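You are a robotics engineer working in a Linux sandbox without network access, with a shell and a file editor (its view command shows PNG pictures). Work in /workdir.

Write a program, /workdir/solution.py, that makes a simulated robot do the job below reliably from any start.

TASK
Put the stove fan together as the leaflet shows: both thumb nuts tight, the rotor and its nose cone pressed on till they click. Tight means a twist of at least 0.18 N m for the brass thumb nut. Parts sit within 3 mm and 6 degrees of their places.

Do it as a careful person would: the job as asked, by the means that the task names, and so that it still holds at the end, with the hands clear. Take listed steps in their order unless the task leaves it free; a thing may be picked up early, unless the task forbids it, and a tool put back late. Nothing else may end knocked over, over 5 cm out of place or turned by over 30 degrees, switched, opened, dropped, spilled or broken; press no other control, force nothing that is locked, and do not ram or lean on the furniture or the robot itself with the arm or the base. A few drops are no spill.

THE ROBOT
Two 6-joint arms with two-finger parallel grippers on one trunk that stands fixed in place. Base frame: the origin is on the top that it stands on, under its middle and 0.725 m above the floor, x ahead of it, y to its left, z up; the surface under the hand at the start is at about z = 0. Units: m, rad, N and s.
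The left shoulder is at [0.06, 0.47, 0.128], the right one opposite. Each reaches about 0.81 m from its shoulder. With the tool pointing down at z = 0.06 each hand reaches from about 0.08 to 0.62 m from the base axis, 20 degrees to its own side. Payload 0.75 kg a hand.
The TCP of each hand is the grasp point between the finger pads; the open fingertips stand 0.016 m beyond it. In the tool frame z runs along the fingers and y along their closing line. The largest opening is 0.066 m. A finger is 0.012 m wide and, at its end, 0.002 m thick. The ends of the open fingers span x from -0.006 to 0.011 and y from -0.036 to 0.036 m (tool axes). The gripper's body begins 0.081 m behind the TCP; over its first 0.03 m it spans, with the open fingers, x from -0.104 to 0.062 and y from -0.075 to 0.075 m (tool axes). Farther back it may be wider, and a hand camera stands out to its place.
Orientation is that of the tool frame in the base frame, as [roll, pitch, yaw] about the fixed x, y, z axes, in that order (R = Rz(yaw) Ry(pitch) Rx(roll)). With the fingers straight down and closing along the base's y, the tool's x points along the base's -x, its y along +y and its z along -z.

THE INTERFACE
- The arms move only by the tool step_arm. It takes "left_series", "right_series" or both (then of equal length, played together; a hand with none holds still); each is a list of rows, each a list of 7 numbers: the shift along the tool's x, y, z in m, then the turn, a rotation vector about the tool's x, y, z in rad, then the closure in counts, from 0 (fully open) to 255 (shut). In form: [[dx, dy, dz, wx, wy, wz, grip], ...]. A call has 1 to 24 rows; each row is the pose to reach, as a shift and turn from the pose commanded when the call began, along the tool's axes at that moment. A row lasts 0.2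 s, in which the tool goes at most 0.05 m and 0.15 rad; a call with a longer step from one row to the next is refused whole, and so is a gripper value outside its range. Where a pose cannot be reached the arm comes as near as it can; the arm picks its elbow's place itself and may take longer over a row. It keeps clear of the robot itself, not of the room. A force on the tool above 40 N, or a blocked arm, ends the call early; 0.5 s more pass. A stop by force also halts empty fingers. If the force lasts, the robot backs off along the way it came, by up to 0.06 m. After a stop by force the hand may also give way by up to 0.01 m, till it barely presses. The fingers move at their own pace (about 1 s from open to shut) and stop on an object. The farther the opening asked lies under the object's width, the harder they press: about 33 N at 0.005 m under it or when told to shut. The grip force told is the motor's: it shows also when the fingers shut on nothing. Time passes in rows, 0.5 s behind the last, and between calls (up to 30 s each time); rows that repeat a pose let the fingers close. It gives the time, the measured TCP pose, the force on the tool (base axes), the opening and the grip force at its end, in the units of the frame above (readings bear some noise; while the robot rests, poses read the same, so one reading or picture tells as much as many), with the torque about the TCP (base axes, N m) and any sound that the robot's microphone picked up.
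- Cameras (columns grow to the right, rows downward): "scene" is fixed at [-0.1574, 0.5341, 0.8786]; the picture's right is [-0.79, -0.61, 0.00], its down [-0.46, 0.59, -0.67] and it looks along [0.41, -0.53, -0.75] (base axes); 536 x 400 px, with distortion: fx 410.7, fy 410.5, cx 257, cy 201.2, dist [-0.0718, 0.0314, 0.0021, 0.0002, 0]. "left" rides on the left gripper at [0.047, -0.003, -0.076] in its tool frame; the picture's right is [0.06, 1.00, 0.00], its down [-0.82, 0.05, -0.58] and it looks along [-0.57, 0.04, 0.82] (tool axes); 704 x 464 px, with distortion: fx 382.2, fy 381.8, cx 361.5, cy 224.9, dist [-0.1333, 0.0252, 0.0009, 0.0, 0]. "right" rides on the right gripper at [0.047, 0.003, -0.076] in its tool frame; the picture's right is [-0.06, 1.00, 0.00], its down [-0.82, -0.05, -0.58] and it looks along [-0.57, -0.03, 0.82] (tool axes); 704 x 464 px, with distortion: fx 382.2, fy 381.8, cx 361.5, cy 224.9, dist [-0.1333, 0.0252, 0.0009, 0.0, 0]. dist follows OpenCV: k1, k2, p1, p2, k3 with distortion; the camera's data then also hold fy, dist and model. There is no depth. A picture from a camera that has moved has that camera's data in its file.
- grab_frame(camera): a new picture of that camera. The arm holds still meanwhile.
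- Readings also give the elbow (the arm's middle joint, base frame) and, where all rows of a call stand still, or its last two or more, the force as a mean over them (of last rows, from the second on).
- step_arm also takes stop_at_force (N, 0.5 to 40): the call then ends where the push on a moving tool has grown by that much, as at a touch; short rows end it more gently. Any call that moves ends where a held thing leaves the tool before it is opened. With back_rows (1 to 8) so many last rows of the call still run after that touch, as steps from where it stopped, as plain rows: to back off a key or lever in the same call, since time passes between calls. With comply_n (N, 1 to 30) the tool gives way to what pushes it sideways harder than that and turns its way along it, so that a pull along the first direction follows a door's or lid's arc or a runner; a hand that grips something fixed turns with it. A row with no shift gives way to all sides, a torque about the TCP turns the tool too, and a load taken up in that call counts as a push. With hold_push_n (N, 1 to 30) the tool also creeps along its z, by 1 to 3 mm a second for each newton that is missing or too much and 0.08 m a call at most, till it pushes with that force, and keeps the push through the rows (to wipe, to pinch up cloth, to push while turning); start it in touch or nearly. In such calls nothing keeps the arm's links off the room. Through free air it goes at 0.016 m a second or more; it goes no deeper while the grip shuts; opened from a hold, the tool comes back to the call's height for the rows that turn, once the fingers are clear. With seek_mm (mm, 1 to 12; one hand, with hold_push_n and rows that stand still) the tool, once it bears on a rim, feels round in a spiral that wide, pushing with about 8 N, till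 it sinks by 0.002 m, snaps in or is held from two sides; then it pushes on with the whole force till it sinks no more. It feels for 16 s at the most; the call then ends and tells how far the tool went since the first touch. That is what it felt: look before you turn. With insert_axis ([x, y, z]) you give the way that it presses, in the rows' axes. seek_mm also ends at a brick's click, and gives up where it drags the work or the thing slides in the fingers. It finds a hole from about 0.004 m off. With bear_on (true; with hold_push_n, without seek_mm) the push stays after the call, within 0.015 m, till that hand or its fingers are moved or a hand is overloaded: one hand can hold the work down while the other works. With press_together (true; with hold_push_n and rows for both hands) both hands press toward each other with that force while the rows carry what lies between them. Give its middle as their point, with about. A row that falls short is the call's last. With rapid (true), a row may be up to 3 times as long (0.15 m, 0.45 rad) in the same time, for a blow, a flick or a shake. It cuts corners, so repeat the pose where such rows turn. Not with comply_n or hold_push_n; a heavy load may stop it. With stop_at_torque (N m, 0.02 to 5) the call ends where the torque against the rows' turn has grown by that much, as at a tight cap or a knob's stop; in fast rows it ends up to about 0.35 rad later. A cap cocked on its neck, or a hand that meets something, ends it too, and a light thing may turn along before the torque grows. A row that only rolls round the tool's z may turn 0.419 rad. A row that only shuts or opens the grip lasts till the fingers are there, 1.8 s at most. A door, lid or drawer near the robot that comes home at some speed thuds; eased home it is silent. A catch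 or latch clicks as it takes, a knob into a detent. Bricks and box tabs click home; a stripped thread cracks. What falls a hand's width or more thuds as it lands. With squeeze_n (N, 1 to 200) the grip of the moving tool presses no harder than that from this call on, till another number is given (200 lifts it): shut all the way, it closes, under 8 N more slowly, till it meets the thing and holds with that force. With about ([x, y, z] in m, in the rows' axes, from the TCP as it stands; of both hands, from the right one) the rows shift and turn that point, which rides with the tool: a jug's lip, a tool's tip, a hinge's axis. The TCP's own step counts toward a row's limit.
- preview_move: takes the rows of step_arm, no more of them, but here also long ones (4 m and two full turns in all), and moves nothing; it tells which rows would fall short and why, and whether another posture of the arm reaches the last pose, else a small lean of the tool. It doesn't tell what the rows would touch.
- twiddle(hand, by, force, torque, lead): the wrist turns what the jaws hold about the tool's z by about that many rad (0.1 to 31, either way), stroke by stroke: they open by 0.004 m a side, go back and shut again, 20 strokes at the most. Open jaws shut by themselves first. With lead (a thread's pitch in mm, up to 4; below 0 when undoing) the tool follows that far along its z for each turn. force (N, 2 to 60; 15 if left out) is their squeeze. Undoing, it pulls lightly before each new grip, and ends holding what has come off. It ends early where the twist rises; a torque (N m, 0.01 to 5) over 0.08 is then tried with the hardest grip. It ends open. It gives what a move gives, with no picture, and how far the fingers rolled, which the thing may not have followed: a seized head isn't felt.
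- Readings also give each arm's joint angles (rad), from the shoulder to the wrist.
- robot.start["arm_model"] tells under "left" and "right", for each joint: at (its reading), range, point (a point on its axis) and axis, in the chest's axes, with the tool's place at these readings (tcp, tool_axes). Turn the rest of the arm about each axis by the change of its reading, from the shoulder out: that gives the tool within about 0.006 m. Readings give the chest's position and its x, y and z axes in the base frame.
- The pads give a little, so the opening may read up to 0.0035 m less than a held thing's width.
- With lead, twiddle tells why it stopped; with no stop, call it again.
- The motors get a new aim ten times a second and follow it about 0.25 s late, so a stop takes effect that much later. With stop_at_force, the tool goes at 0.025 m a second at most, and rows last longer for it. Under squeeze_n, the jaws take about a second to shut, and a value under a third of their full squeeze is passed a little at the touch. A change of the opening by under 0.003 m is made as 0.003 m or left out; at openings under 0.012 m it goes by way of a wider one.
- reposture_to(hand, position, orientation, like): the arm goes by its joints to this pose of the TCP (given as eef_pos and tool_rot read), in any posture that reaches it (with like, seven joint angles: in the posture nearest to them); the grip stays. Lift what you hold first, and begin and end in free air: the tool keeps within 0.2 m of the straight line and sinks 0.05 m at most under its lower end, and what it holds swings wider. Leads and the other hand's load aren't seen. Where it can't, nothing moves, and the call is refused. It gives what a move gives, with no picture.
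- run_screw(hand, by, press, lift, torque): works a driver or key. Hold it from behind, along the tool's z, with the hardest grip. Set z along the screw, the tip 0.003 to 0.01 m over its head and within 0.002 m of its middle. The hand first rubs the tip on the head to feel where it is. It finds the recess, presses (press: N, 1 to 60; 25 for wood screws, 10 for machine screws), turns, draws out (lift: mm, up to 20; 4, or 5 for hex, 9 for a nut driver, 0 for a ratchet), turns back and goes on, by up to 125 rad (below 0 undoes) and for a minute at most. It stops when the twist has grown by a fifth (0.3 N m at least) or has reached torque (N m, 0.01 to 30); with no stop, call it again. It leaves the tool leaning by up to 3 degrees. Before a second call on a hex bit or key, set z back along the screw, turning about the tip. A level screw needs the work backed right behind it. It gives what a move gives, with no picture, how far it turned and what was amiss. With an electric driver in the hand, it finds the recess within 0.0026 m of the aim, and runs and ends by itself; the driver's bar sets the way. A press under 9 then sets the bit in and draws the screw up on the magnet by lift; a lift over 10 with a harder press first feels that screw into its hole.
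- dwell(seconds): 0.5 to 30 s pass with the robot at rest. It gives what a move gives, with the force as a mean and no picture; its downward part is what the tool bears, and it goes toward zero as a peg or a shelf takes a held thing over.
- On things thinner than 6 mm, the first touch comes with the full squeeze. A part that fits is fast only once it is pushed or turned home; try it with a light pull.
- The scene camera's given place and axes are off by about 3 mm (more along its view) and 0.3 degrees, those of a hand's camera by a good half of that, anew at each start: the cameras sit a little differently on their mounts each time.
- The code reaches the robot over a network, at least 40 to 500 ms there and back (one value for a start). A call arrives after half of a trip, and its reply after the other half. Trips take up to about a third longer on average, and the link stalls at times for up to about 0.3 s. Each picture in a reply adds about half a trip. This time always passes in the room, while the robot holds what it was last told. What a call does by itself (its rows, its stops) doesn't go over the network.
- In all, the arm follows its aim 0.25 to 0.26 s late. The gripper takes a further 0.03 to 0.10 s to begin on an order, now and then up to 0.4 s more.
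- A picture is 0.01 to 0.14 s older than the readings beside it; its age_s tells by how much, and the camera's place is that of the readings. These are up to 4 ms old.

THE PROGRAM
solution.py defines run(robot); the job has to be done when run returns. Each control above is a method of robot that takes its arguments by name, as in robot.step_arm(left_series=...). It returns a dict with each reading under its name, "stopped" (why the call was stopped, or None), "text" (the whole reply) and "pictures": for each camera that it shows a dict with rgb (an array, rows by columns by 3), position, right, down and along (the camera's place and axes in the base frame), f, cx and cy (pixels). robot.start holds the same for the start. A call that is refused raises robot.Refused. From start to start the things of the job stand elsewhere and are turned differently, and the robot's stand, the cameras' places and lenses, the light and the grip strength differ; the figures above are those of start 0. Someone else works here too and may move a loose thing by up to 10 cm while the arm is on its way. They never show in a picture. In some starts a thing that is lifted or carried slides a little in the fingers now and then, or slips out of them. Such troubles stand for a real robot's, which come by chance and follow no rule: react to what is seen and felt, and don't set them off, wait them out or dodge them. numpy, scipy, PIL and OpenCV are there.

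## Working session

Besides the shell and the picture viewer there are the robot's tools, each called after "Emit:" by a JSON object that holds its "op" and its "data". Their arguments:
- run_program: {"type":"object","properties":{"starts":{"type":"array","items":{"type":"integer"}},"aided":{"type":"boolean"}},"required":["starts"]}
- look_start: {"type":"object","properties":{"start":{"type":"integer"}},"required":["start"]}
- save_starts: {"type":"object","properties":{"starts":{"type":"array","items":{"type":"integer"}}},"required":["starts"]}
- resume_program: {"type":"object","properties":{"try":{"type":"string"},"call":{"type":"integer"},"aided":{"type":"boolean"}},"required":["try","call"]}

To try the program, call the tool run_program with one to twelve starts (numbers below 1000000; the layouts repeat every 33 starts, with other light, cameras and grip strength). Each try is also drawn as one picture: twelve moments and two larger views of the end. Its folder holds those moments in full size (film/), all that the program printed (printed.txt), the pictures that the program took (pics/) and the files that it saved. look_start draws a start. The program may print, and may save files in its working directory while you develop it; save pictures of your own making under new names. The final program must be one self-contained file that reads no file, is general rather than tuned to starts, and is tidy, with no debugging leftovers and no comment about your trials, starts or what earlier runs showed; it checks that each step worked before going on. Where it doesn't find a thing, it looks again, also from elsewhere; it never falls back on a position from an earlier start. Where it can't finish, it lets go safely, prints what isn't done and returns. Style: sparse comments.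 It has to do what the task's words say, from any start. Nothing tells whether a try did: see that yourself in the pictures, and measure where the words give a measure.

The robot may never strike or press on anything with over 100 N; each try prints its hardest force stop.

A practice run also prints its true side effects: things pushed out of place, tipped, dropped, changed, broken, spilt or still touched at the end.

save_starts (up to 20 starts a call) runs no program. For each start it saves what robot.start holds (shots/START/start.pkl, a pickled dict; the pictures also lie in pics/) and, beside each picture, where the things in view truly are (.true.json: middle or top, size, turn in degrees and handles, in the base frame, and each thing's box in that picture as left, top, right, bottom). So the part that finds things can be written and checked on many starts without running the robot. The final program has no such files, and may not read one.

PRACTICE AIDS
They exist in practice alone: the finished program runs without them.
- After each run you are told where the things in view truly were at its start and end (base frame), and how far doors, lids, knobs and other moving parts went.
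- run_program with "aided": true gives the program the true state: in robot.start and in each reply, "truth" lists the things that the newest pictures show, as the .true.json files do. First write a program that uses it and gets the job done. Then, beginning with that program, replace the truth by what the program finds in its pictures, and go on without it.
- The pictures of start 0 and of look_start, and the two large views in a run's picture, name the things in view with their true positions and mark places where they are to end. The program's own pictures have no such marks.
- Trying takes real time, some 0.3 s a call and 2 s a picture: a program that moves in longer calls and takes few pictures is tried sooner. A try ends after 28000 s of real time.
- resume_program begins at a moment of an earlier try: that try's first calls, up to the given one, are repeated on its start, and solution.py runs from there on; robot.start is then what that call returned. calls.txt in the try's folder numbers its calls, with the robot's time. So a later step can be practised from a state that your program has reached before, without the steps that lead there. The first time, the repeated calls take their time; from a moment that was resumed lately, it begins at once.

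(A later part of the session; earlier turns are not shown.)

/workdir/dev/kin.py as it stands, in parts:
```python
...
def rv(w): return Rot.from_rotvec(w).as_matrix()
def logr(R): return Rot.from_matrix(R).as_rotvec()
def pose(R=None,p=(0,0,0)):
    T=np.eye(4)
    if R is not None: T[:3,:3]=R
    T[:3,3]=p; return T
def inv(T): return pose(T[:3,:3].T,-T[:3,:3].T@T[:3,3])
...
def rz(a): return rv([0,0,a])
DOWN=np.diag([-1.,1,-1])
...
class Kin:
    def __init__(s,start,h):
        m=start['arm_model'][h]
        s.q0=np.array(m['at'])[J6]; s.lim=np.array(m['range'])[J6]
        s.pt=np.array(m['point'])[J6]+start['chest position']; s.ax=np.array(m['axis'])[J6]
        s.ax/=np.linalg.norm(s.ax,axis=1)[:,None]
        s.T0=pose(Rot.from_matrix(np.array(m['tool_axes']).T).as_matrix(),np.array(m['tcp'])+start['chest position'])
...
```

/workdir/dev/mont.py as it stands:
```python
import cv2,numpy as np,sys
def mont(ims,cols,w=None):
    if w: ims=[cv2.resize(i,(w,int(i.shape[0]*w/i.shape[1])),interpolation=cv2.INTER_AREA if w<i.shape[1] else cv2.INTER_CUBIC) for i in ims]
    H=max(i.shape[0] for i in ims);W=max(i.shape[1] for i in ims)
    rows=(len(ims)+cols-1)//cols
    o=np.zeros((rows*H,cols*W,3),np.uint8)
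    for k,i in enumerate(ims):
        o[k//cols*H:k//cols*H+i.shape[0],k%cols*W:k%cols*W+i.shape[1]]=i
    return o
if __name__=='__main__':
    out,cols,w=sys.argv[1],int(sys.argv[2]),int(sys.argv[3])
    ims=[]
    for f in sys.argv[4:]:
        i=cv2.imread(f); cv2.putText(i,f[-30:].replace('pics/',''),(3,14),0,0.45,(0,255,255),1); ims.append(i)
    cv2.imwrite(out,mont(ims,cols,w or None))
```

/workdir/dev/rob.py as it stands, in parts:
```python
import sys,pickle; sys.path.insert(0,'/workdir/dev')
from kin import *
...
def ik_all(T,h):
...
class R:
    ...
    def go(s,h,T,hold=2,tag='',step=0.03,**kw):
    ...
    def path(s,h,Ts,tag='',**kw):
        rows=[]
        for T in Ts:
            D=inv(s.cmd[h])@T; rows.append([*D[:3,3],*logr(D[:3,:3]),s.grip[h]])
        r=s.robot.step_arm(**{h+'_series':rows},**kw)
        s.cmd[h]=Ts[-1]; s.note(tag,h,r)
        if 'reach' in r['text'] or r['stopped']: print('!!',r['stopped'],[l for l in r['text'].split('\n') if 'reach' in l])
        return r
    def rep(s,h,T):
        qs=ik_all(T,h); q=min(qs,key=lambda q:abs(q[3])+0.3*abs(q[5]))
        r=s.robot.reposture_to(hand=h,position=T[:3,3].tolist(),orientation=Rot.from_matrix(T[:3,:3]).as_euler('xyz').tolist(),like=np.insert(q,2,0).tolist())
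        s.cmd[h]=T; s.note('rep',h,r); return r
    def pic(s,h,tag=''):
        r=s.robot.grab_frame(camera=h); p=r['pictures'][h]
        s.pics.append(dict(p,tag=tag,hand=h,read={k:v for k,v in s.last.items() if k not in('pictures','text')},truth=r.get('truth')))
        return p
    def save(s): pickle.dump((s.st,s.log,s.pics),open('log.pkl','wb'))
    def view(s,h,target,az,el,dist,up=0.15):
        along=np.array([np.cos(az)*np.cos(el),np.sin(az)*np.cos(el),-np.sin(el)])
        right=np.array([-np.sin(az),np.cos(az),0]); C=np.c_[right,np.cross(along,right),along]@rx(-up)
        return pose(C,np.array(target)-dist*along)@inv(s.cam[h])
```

View /workdir/view/m2.png

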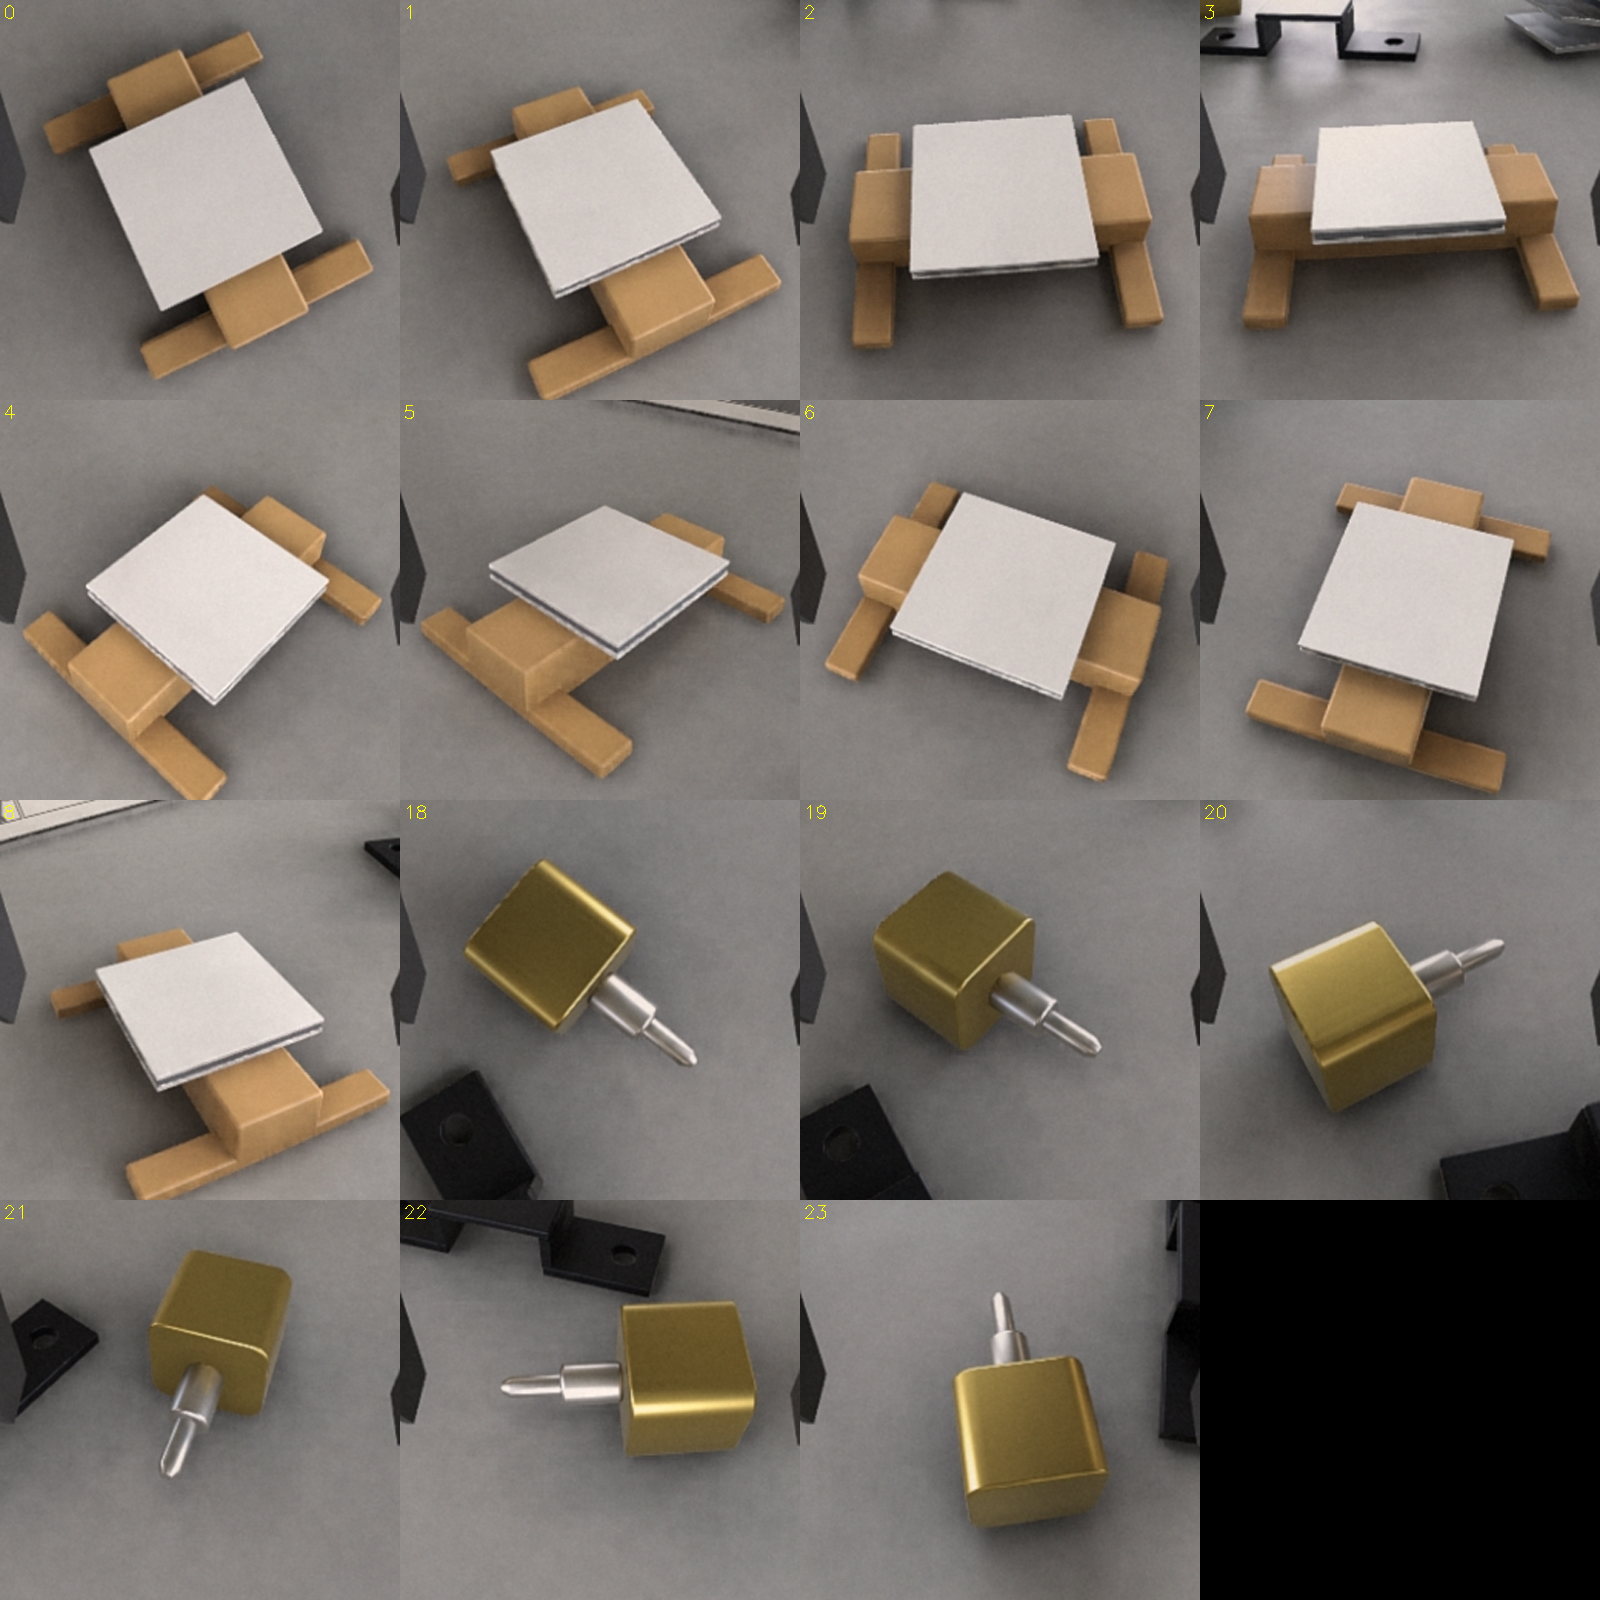

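View /workdir/view/m3.png

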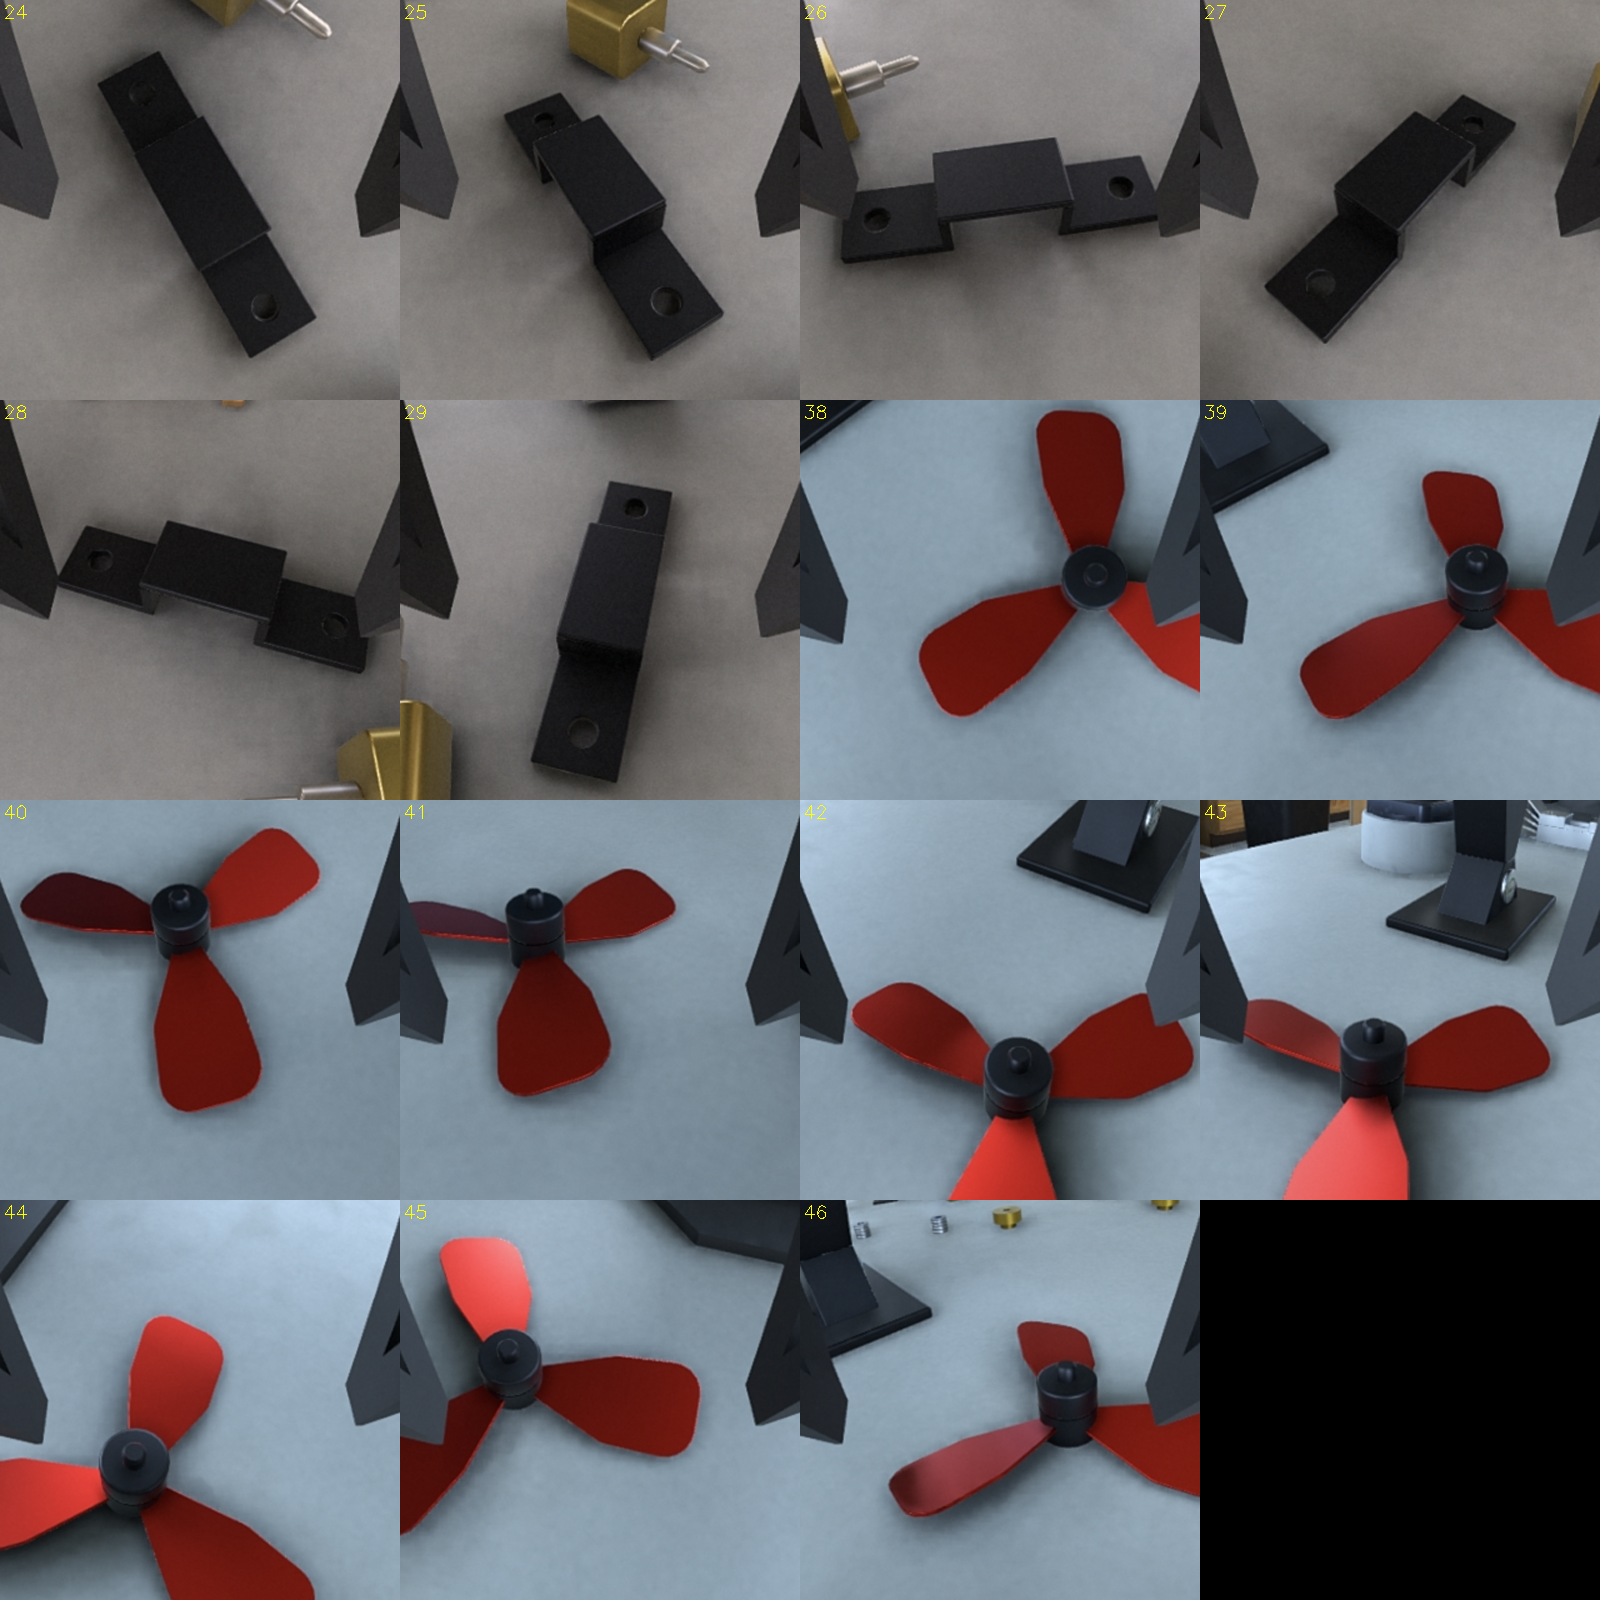

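View /workdir/view/m4.png

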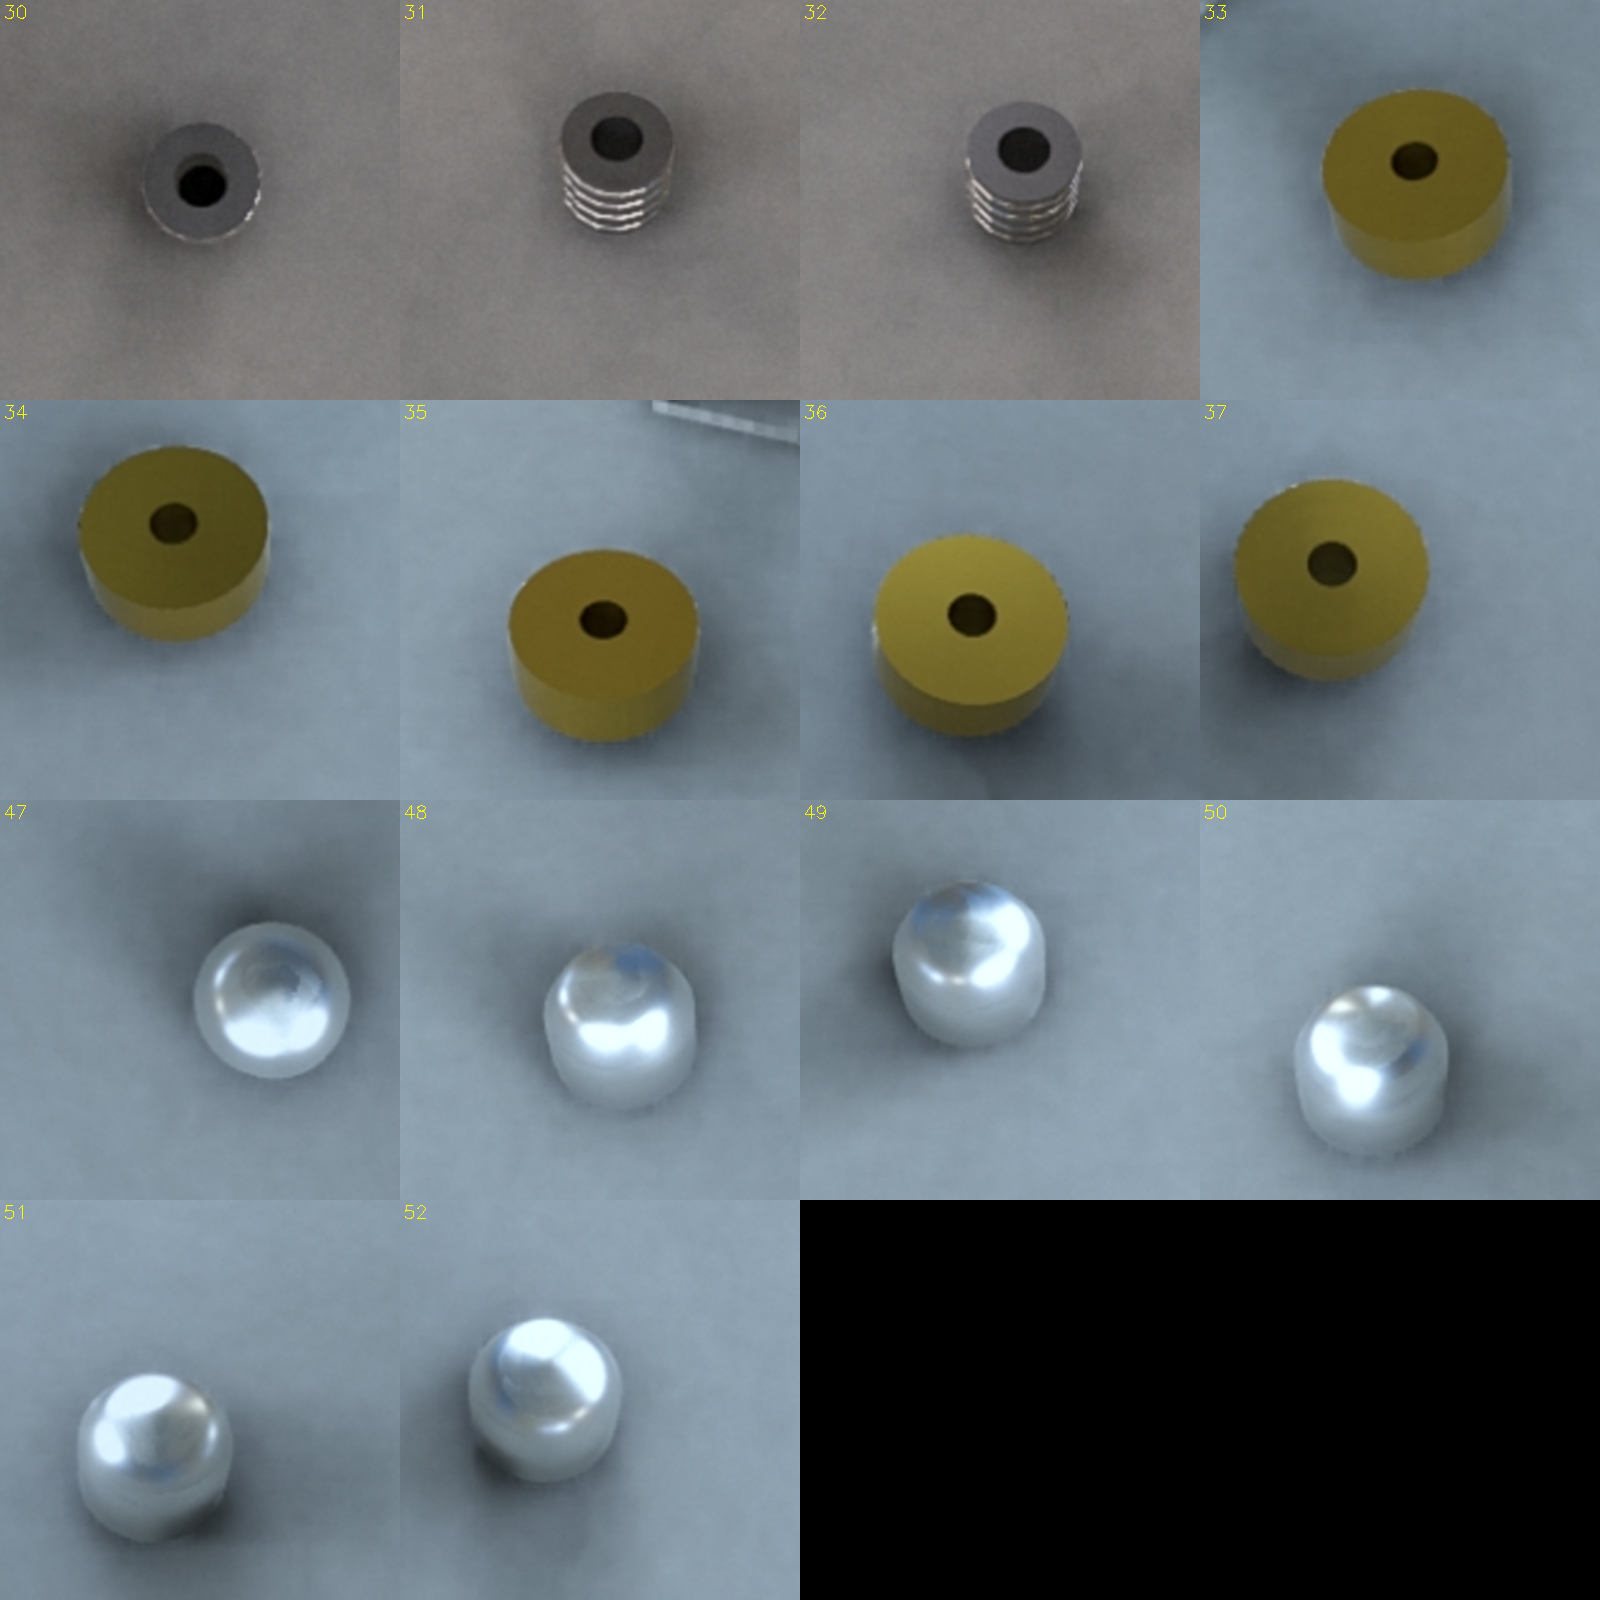

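```bash
cd /workdir; cat > solution.py <<'E'
import sys; sys.path.insert(0,'/workdir/dev')
from rob import *
def run(robot):
    r=R(robot); tr=robot.start['truth']
    th=tr['things'] if isinstance(tr,dict) else tr
    t=th[0]; h='right'
    r.go(h,pose(DOWN,[0.38,-0.36,0.30]))
    c=np.array(t['centre']); yaw=np.radians(t['yaw'])
    for z,d,views in ((0.125,0.2,[(a,e) for a in np.arange(-3,5)*np.pi/4 for e in (1.3,0.8,0.45)]),(0.085,0.27,[(a,e) for a in np.arange(-3,5)*np.pi/4 for e in (0.35,)])):
        for az,el in views:
            T=r.view(h,[c[0],c[1],z],yaw+az,el,d,up=0.05)
            ok=lambda T:[q for q in ik_all(T,h) if abs(q[3])<2.0 and abs(q[4])>0.25]
            pts=np.array([[0,0,0.016,1],[-0.104,0,-0.1,1],[0.062,0,-0.1,1],[0,0.075,-0.1,1],[0,-0.075,-0.1,1],[0,0,-0.2,1]])@T.T
            if not ok(T) or pts[:,2].min()<0.05 or ((pts[:,1]>-0.08)&(pts[:,2]<pts[:,0]-0.40)).any() or (np.hypot(pts[:,0],pts[:,1])<0.12).any(): continue
            U=r.cmd[h].copy(); U[2,3]=0.28; V=T.copy(); V[2,3]=0.28
            if not ok(V): continue
            if r.cmd[h][2,3]<0.28: r.go(h,U)
            try: r.rep(h,V)
            except robot.Refused as e: print(e); continue
            r.go(h,T); r.pic(h,('stand',az,el)); print(az,el)
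    r.save()
E
```

```text
(no output)
```

Emit:
{"op": "run_program", "data": {"starts": [3], "aided": true}}

```text
start 3: the program ran to its end; ended at 134 s after 104 calls; force stops 0; side effects: none; picture: runs/008_start3/film.png
truly, at the start (base frame, m): stove fan stand middle [0.206, -0.263, 0.087], turned -13.0 degrees; thermoelectric tile middle [0.189, 0.21, 0.016], turned -66.0 degrees; finned heat sink middle [0.253, 0.027, 0.028], turned -171.0 degrees; fan motor middle [0.279, 0.104, 0.014], turned -119.0 degrees; motor strap middle [0.378, 0.125, 0.009], turned -87.0 degrees; steel spacer middle [0.376, 0.269, 0.007], turned 64.0 degrees; steel spacer middle [0.43, -0.056, 0.007], turned -54.0 degrees; brass thumb nut middle [0.192, -0.369, 0.008], turned -73.0 degrees; brass thumb nut middle [0.339, -0.102, 0.008], turned 121.0 degrees; three-vaned rotor middle [0.473, -0.325, 0.016], turned -91.0 degrees; nose cone middle [0.282, -0.172, 0.01], turned 120.0 degrees; leaflet middle [0.569, 0.18, 0.118], turned -90.0 degrees; fountain cover middle [0.245, -0.62, 0.013], turned -90.0 degrees; tile rest middle [0.189, 0.21, 0.007], turned -66.0 degrees
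truly, at the end (base frame, m): stove fan stand middle [0.206, -0.263, 0.087], turned -13.0 degrees; thermoelectric tile middle [0.189, 0.21, 0.016], turned -66.0 degrees; finned heat sink middle [0.253, 0.027, 0.028], turned -171.0 degrees; fan motor middle [0.279, 0.104, 0.014], turned -119.0 degrees; motor strap middle [0.378, 0.125, 0.009], turned -87.0 degrees; steel spacer middle [0.376, 0.269, 0.007], turned 64.0 degrees; steel spacer middle [0.43, -0.056, 0.007], turned -54.0 degrees; brass thumb nut middle [0.192, -0.369, 0.008], turned -73.0 degrees; brass thumb nut middle [0.339, -0.102, 0.008], turned 121.0 degrees; three-vaned rotor middle [0.473, -0.325, 0.016], turned -91.0 degrees; nose cone middle [0.282, -0.172, 0.01], turned 120.0 degrees; fountain cover middle [0.245, -0.62, 0.013], turned -90.0 degrees; leaflet middle [0.569, 0.18, 0.118], turned -90.0 degrees; new fountain filter middle [0.06, -0.7, 0.014], turned -90.0 degrees; tile rest middle [0.189, 0.21, 0.007], turned -66.0 degrees
-2.356194490192345 1.3
-2.356194490192345 0.8
-1.5707963267948966 1.3
-1.5707963267948966 0.8
-0.7853981633974483 1.3
-0.7853981633974483 0.8
-0.7853981633974483 0.45
0.0 1.3
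0.0 0.8
0.0 0.45
0.7853981633974483 1.3
0.7853981633974483 0.8
0.7853981633974483 0.45
1.5707963267948966 1.3
1.5707963267948966 0.8
1.5707963267948966 0.45
2.356194490192345 1.3
2.356194490192345 0.8
2.356194490192345 0.45
3.141592653589793 1.3
3.141592653589793 0.8
3.141592653589793 0.45
0.0 0.35
0.7853981633974483 0.35
1.5707963267948966 0.35
2.356194490192345 0.35
```

```bash
cd /workdir; python3 - <<'E'
import sys,pickle,cv2,numpy as np
sys.path.insert(0,'/workdir/dev')
from mont import mont
st,log,pics=pickle.load(open('runs/008_start3/log.pkl','rb'))
ims=[]
for i in (2,3,7,9,13,14,15,18,22,24,25,11):
    im=np.ascontiguousarray(pics[i]['rgb'][::-1,::-1,::-1][60:,140:544]); im=((im/255.)**0.6*255).astype(np.uint8)
    cv2.putText(im,str(i),(3,18),0,0.6,(0,255,255),1); ims.append(im)
cv2.imwrite('view/m1.png',mont(ims,4))
E
```

```text
(no output)
```

View /workdir/view/m1.png

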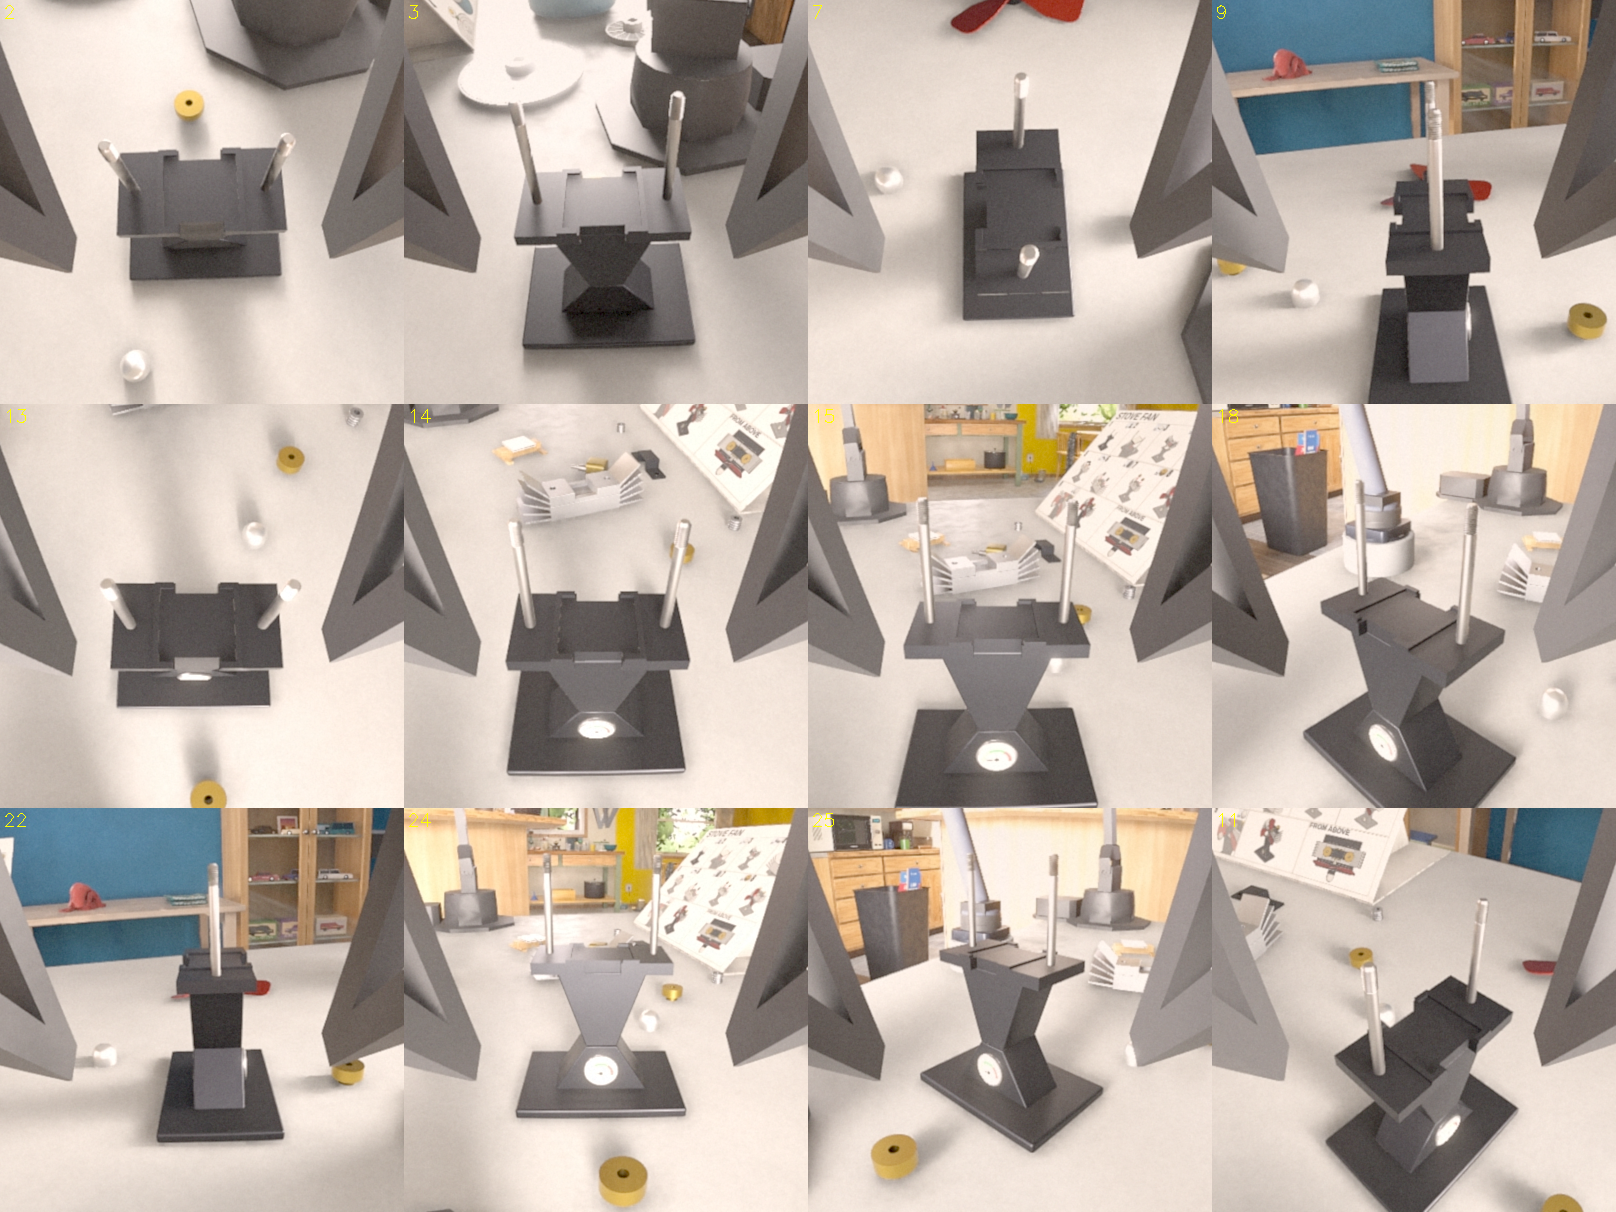

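```bash
cd /workdir; cat > dev/vis.py <<'E'
import cv2, numpy as np
from scipy.spatial import ConvexHull
from kin import *
MM=0.001
def box(x0,x1,y0,y1,z0,z1):
    return np.array([[x,y,z] for x in (x0,x1) for y in (y0,y1) for z in (z0,z1)],float)
def ring(r,z,x=0,y=0,n=32):
    a=np.arange(n)*2*np.pi/n
    return np.c_[x+r*np.cos(a),y+r*np.sin(a),np.full(n,float(z))]
def lathe(profile,x=0,y=0,n=32):
    return np.vstack([ring(r,z,x,y,n) for r,z in profile])
def prism(xz,y0,y1):
    return np.array([[x,y,z] for x,z in xz for y in (y0,y1)],float)
def apply(T,P): return P@T[:3,:3].T+T[:3,3]
def unit(v): return v/(np.linalg.norm(v,axis=-1,keepdims=True)+1e-12)

class Shape:
    def __init__(s,solids,marks=(),step=2.0,crease=0.8):
        s.V=np.vstack(list(solids)+[m for m,_ in marks])*MM
        planes=[];E=[];base=0
        for v in solids:
            hull=ConvexHull(v*MM); eq=hull.equations
            planes.append(eq[np.unique(np.round(eq*[1e4,1e4,1e4,1e6]),axis=0,return_index=True)[1]])
            for f,(tri,nb) in enumerate(zip(hull.simplices,hull.neighbors)):
                for k in range(3):
                    c=eq[f,:3]@eq[nb[k],:3]
                    if nb[k]>f and c<0.99999: E.append((base+tri[k-1],base+tri[k-2],eq[f,:3],eq[nb[k],:3],c>crease,False))
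            base+=len(v)
        for v,n in marks:
            E+=[(base+k,base+(k+1)%len(v),n,n,False,True) for k in range(len(v))]; base+=len(v)
        s.planes=np.vstack(planes); s.first=np.cumsum([0]+[len(p) for p in planes[:-1]])
        rows=[]
        for i,j,n1,n2,smooth,mark in E:
            L=np.linalg.norm(s.V[i]-s.V[j])/MM; n=max(1,int(round(L/step)))
            rows+=[(i,j,(k+.5)/n,*n1,*n2,smooth,mark,min(1,L/n/step)) for k in range(n)]
        a=np.array(rows,float); i,j=a[:,0].astype(int),a[:,1].astype(int)
        P=s.V[i]+a[:,2:3]*(s.V[j]-s.V[i]); D=unit(s.V[j]-s.V[i])
        t=(np.arange(12)+.5)*np.pi/6; u=a[:,3:6]; w=np.cross(D,u)
        inside=sum(s.contains(P+1e-4*(np.cos(b)*u+np.sin(b)*w)).astype(int) for b in t)
        keep=(a[:,10]>0)|((inside<12)&((inside!=6)|(a[:,9]>0)))
        s.i,s.j,s.fr=i[keep],j[keep],a[keep,2:3]
        s.P,s.D,s.n1,s.n2,s.smooth,s.w=P[keep],D[keep],a[keep,3:6],a[keep,6:9],a[keep,9]>0,a[keep,11]
    def contains(s,P):
        return (np.maximum.reduceat(P@s.planes[:,:3].T+s.planes[:,3],s.first,axis=1)<0).any(1)
    def hides(s,P,eye):
        a=P@s.planes[:,:3].T+s.planes[:,3]+5e-5; b=s.planes[:,:3]@eye+s.planes[:,3]+5e-5
        t=a/(a-b+1e-15)
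        lo=np.maximum.reduceat(np.where(a>0,np.where(b>0,2,t),0),s.first,axis=1)
        hi=np.minimum.reduceat(np.where(b>0,t,1),s.first,axis=1)
        return (lo<hi).any(1)
    def visible(s,eye):
        v=eye-s.P; f1=(s.n1*v).sum(1)>0; f2=(s.n2*v).sum(1)>0
        k=np.flatnonzero(np.where(s.smooth,f1^f2,f1|f2))
        return k[~s.hides(s.P[k],eye)]

class View:
    def __init__(s,p):
        s.rgb=p['rgb']; s.f=np.array([p['f'],p.get('fy',p['f'])]); s.c=np.array([p['cx'],p['cy']]); s.k=np.array(p.get('dist',np.zeros(5)),float)
        s.T=pose(Rot.from_matrix(np.c_[p['right'],p['down'],p['along']]).as_matrix(),p['position'])
        s.img=cv2.GaussianBlur(np.log(s.rgb.astype(np.float32)+40),(0,0),0.6)
        s.free=np.ones(s.rgb.shape[:2],bool)
    def project(s,P):
        z=np.maximum(P[...,2],1e-3); x=np.clip(P[...,0]/z,-1.6,1.6); y=np.clip(P[...,1]/z,-1.6,1.6); r=x*x+y*y; k=s.k
        g=1+r*(k[0]+r*(k[1]+r*k[4]))
        return np.stack([x*g+2*k[2]*x*y+k[3]*(r+2*x*x),y*g+k[2]*(r+2*y*y)+2*k[3]*x*y],-1)*s.f+s.c
    def rays(s,uv):
        K=np.array([[s.f[0],0,s.c[0]],[0,s.f[1],s.c[1]],[0,0,1]])
        n=cv2.undistortPointsIter(np.array(uv,float).reshape(-1,1,2),K,s.k,None,None,(3,20,1e-6))[:,0]
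        return np.c_[n,np.ones(len(n))]
    def sees(s,uv):
        h,w=s.free.shape; u=np.rint(uv).astype(int)
        ok=(u[...,0]>1)&(u[...,0]<w-2)&(u[...,1]>1)&(u[...,1]<h-2)
        return ok&s.free[np.clip(u[...,1],0,h-1),np.clip(u[...,0],0,w-1)]
    def outline(s,shape,T,others=()):
        k=shape.visible(inv(T)[:3,3]); P=apply(T,shape.P[k]); uv=s.project(P); ok=s.sees(uv)
        for o,To in others:
            Ti=inv(To); ok&=~o.hides(apply(Ti,P),Ti[:3,3])
        k,P,uv=k[ok],P[ok],uv[ok]
        t=(s.project(P+1e-4*shape.D[k]@T[:3,:3].T)-uv); L=np.linalg.norm(t,axis=1)*P[:,2]/1e-4/s.f[0]
        t=unit(t)
        return k,uv,np.c_[-t[:,1],t[:,0]],shape.w[k]*np.minimum(L,1)
    def edges(s,uv,n,reach):
        d=np.arange(-reach-1.5,reach+1.6,0.5); t=np.c_[n[:,1],-n[:,0]]; prof=0
        for a in (-1.3,0,1.3):
            g=((uv+a*t)[:,None]+d[None,:,None]*n[:,None]).astype(np.float32)
            prof=prof+cv2.remap(s.img,g[...,0],g[...,1],cv2.INTER_LINEAR,borderMode=cv2.BORDER_REPLICATE)/3
        g=np.sqrt(((prof[:,2:]-prof[:,:-2])**2).mean(2)); d=d[2:-2]
        a,b,c=g[:,:-2],g[:,1:-1],g[:,2:]
        sal=np.where((b>=a)&(b>c),b*b/(b*b+0.03**2)*(1+np.minimum(b,0.3)),0)*s.sees(uv[:,None]+d[None,:,None]*n[:,None])
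        m=(sal*np.exp(-0.5*(d/(0.7*reach))**2)).argmax(1); r=np.arange(len(m))
        a,b,c=a[r,m],b[r,m],c[r,m]
        return d[m]+0.25*np.clip((a-c)/np.minimum(a-2*b+c,-1e-9),-1,1),np.minimum(sal[r,m],1)
    def maps(s):
        if not hasattr(s,'_m'):
            im=cv2.GaussianBlur(s.img,(0,0),0.7); gx=cv2.Sobel(im,-1,1,0)/8; gy=cv2.Sobel(im,-1,0,1)/8
            xx,yy,xy=(gx*gx).mean(2),(gy*gy).mean(2),(gx*gy).mean(2)
            e=np.hypot(xx-yy,2*xy); ang=0.5*np.arctan2(2*xy,xx-yy); e=e/(e+0.02**2)*s.free
            s._m=np.stack([cv2.GaussianBlur(cv2.dilate((e*np.cos(ang-k*np.pi/12)**16).astype(np.float32),np.ones((3,3))),(0,0),1.2) for k in range(12)])
            s._m-=0.7*s._m.mean(0)
        return s._m
    def slide(s,shape,T,reach,others=(),most=250):
        k,uv,n,w=s.outline(shape,T,others)
        if len(k)<8: return -1,T
        pick=np.searchsorted(np.cumsum(w),(np.arange(most)+.5)/most*w.sum())
        M=s.maps()
        if getattr(s,'_p',(0,))[0]!=reach: s._p=(reach,np.pad(M,((0,0),(reach,reach),(reach,reach))))
        M=s._p[1]; u=np.rint(uv[pick]).astype(int); o=np.rint(np.arctan2(n[pick,1],n[pick,0])*12/np.pi).astype(int)%12
        acc=np.zeros((2*reach+1,)*2,np.float32)
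        for (x,y),c in zip(u,o): acc+=M[c,y:y+2*reach+1,x:x+2*reach+1]
        y,x=np.unravel_index(acc.argmax(),acc.shape); c=uv[pick].mean(0)
        a,b=unit(s.rays([c,c+[x-reach,y-reach]]))
        return acc.max()/most,pose(rv(np.cross(a,b)))@T
def twist(x): return pose(rv(x[3:]),x[:3])
def fit(view,shape,T,sigma=(0.02,0.02,0.02,.1,.1,.1),reaches=(10,7,5,4,3,2,2,2),others=(),T0=None):
    T0=T if T0 is None else T0; W=np.diag(1/np.array(sigma)**2)
    for reach in reaches:
        k,uv,n,w=view.outline(shape,T,others)
        if len(k)<6: return T,0
        d,q=view.edges(uv,n,reach); P=shape.P[k]
        J=np.stack([((view.project(apply(T@twist(e*1e-5),P))-uv)*n).sum(1)/1e-5 for e in np.eye(6)],1)
        D=inv(T0)@T; x0=np.r_[D[:3,3],logr(D[:3,:3])]; x=np.zeros(6)
        for _ in range(4):
            ww=w*q/(1+((d-J@x)/(0.25*reach))**2)**2
            x=np.linalg.solve(J.T@(J*ww[:,None])+W,J.T@(ww*d)-W@x0)
        T=T@twist(x)
    return T,(w*q*np.exp(-0.5*(d-J@x)**2)).sum()/w.sum()
def draw(view,items,zoom=2,pad=25,gamma=0.7,size=None):
    pts=[view.outline(sh,T,[o for o in items if o[1] is not T])[1] for sh,T in items]
    a=np.vstack(pts); h,w=view.rgb.shape[:2]
    if len(a)==0: a=np.array([[0,0],[w,h]])
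    x0,y0=np.maximum(a.min(0)-pad,0).astype(int); x1,y1=np.minimum(a.max(0)+pad,[w,h]).astype(int)
    if size: zoom=size/max(x1-x0,y1-y0)
    im=cv2.resize(((view.rgb[y0:y1,x0:x1,::-1]/255.)**gamma*255).astype(np.uint8),None,fx=zoom,fy=zoom,interpolation=cv2.INTER_CUBIC)
    for p,col in zip(pts,[(0,255,0),(0,0,255),(255,128,0),(255,0,255),(0,255,255)]*5):
        for u in p: cv2.circle(im,tuple(np.rint(((u-[x0,y0]+.5)*zoom-.5)*16).astype(int)),12,col,-1,cv2.LINE_AA,4)
    return np.ascontiguousarray(im[::-1,::-1])
E
cat > dev/fitmodel.py <<'E'
import sys,pickle; sys.path.insert(0,'/workdir/dev')
from vis import *
from mont import mont
FING=[np.array(p) for p in ([(0,218),(236,118),(250,175),(150,464),(0,464)],[(704,170),(488,108),(478,160),(560,464),(704,464)])]
def mkview(p):
    v=View(p); m=np.zeros(v.free.shape,np.uint8)
    for f in FING: cv2.fillPoly(m,[f],1)
    v.free=cv2.dilate(m,np.ones((15,15)))==0
    return v
def bundle(views,Ts,make,par,free,reaches=(4,3,3,2,2,2),step=2.0,prior=None):
    par=dict(par)
    for reach in reaches:
        sh=Shape(*make(**par),step=step); dV=[]
        for n in free:
            so,ma=make(**dict(par,**{n:par[n]+0.01})); dV.append((np.vstack(list(so)+[m for m,_ in ma])*MM-sh.V)/0.01)
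        N=len(free); rows=[]
        for vi,(v,T) in enumerate(zip(views,Ts)):
            k,uv,n,w=v.outline(sh,T); d,q=v.edges(uv,n,reach); P=sh.P[k]
            J=np.zeros((len(k),N+6*len(views)))
            for a,D in enumerate(dV):
                dP=D[sh.i[k]]*(1-sh.fr[k])+D[sh.j[k]]*sh.fr[k]
                J[:,a]=((v.project(apply(T,P+0.01*dP))-uv)*n).sum(1)/0.01
            J[:,N+6*vi:N+6*vi+6]=np.stack([((v.project(apply(T@twist(e*1e-5),P))-uv)*n).sum(1)/1e-5 for e in np.eye(6)],1)
            rows.append((J,d,w*q))
        J,d,w=[np.concatenate(a) for a in zip(*rows)]; x=np.zeros(J.shape[1])
        W=np.diag(np.r_[np.full(N,0.1),np.tile(1/np.array(prior or [.01,.01,.01,.1,.1,.1])**2,len(views))])
        for _ in range(4):
            ww=w/(1+((d-J@x)/(0.3*reach))**2)**2; H=J.T@(J*ww[:,None])+W
            x=np.linalg.solve(H,J.T@(ww*d))
        for a,n in enumerate(free): par[n]+=x[a]
        Ts=[T@twist(x[N+6*i:N+6*i+6]) for i,T in enumerate(Ts)]
    print({n:round(float(par[n]),2) for n in par},'rms',np.sqrt((ww*(d-J@x)**2).sum()/ww.sum()).round(3))
    return par,Ts
def thing(truth,name,k=0):
    t=[t for t in truth['things'] if name in t['name']][k] if isinstance(truth,dict) else [t for t in truth if name in t['name']][k]
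    return pose(rz(np.radians(t['yaw'])),[*t['centre'][:2],0])
E
cat > dev/fs.py <<'E'
from fitmodel import *
def stand(bx,by,bz,px,py,p0,p1,sx,sr,st,c0,cw,cz,c1,cy,**k):
    return [box(-bx,bx,-by,by,0,bz),box(-px,px,-py,py,p0,p1),prism([(-c0,bz),(c0,bz),(-cw,cz),(cw,cz)],-cy,cy),prism([(-c1,p0),(c1,p0),(-cw,cz),(cw,cz)],-cy,cy)]+[lathe([(sr,p1),(sr,st)],x=s*sx,n=24) for s in (-1,1)],[]
par=dict(bx=60,by=42.5,bz=8,px=50,py=25,p0=102,p1=110,sx=38,sr=3,st=174,c0=34,cw=14,cz=50,c1=32,cy=17)
st,log,pics=pickle.load(open('/workdir/runs/008_start3/log.pkl','rb'))
W=thing(st['truth'],'stand'); views=[mkview(p) for p in pics]; sh=Shape(*stand(**par)); Ts=[]
for v in views:
    sc,T=v.slide(sh,inv(v.T)@W,40); T,q=fit(v,sh,T,sigma=[.005]*3+[.03]*3); Ts.append(T); print(round(sc,2),round(q,2),end='; ')
for it in range(3):
    par,Ts=bundle(views,Ts,stand,par,[n for n in par if n not in('bx',)],reaches=(8,6,4,3,2,2))
sh=Shape(*stand(**par))
pickle.dump((par,Ts),open('/workdir/dev/stand_fit.pkl','wb'))
cv2.imwrite('/workdir/view/m1.png',mont([draw(views[i],[(sh,Ts[i])],size=600) for i in (2,14,18,22,24,11)],3))
E
cd dev; time python3 fs.py
```

```text
0.48 0.67; 0.44 0.49; 0.46 0.59; 0.42 0.55; 0.5 0.62; 0.38 0.54; 0.36 0.5; 0.48 0.7; 0.46 0.69; 0.44 0.7; 0.56 0.64; 0.47 0.56; 0.41 0.54; 0.54 0.68; 0.51 0.58; 0.4 0.5; 0.54 0.64; 0.55 0.61; 0.47 0.59; 0.48 0.6; 0.54 0.68; 0.54 0.72; 0.51 0.73; 0.45 0.55; 0.45 0.6; 0.52 0.63; {'bx': 60.0, 'by': 41.93, 'bz': 7.59, 'px': 46.68, 'py': 24.26, 'p0': 101.74, 'p1': 109.69, 'sx': 37.01, 'sr': 2.76, 'st': 175.45, 'c0': 33.91, 'cw': 11.12, 'cz': 46.53, 'c1': 30.51, 'cy': 17.56} rms 0.275
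{'bx': 60.0, 'by': 41.94, 'bz': 7.46, 'px': 46.66, 'py': 24.25, 'p0': 101.33, 'p1': 109.26, 'sx': 36.7, 'sr': 2.87, 'st': 176.35, 'c0': 33.96, 'cw': 11.02, 'cz': 45.55, 'c1': 30.3, 'cy': 17.53} rms 0.269
{'bx': 60.0, 'by': 41.94, 'bz': 7.43, 'px': 46.62, 'py': 24.2, 'p0': 101.27, 'p1': 109.24, 'sx': 36.7, 'sr': 2.87, 'st': 176.69, 'c0': 33.96, 'cw': 11.03, 'cz': 45.54, 'c1': 30.29, 'cy': 17.52} rms 0.268
real	0m15.097s
user	0m16.912s
sys	0m1.555s
```

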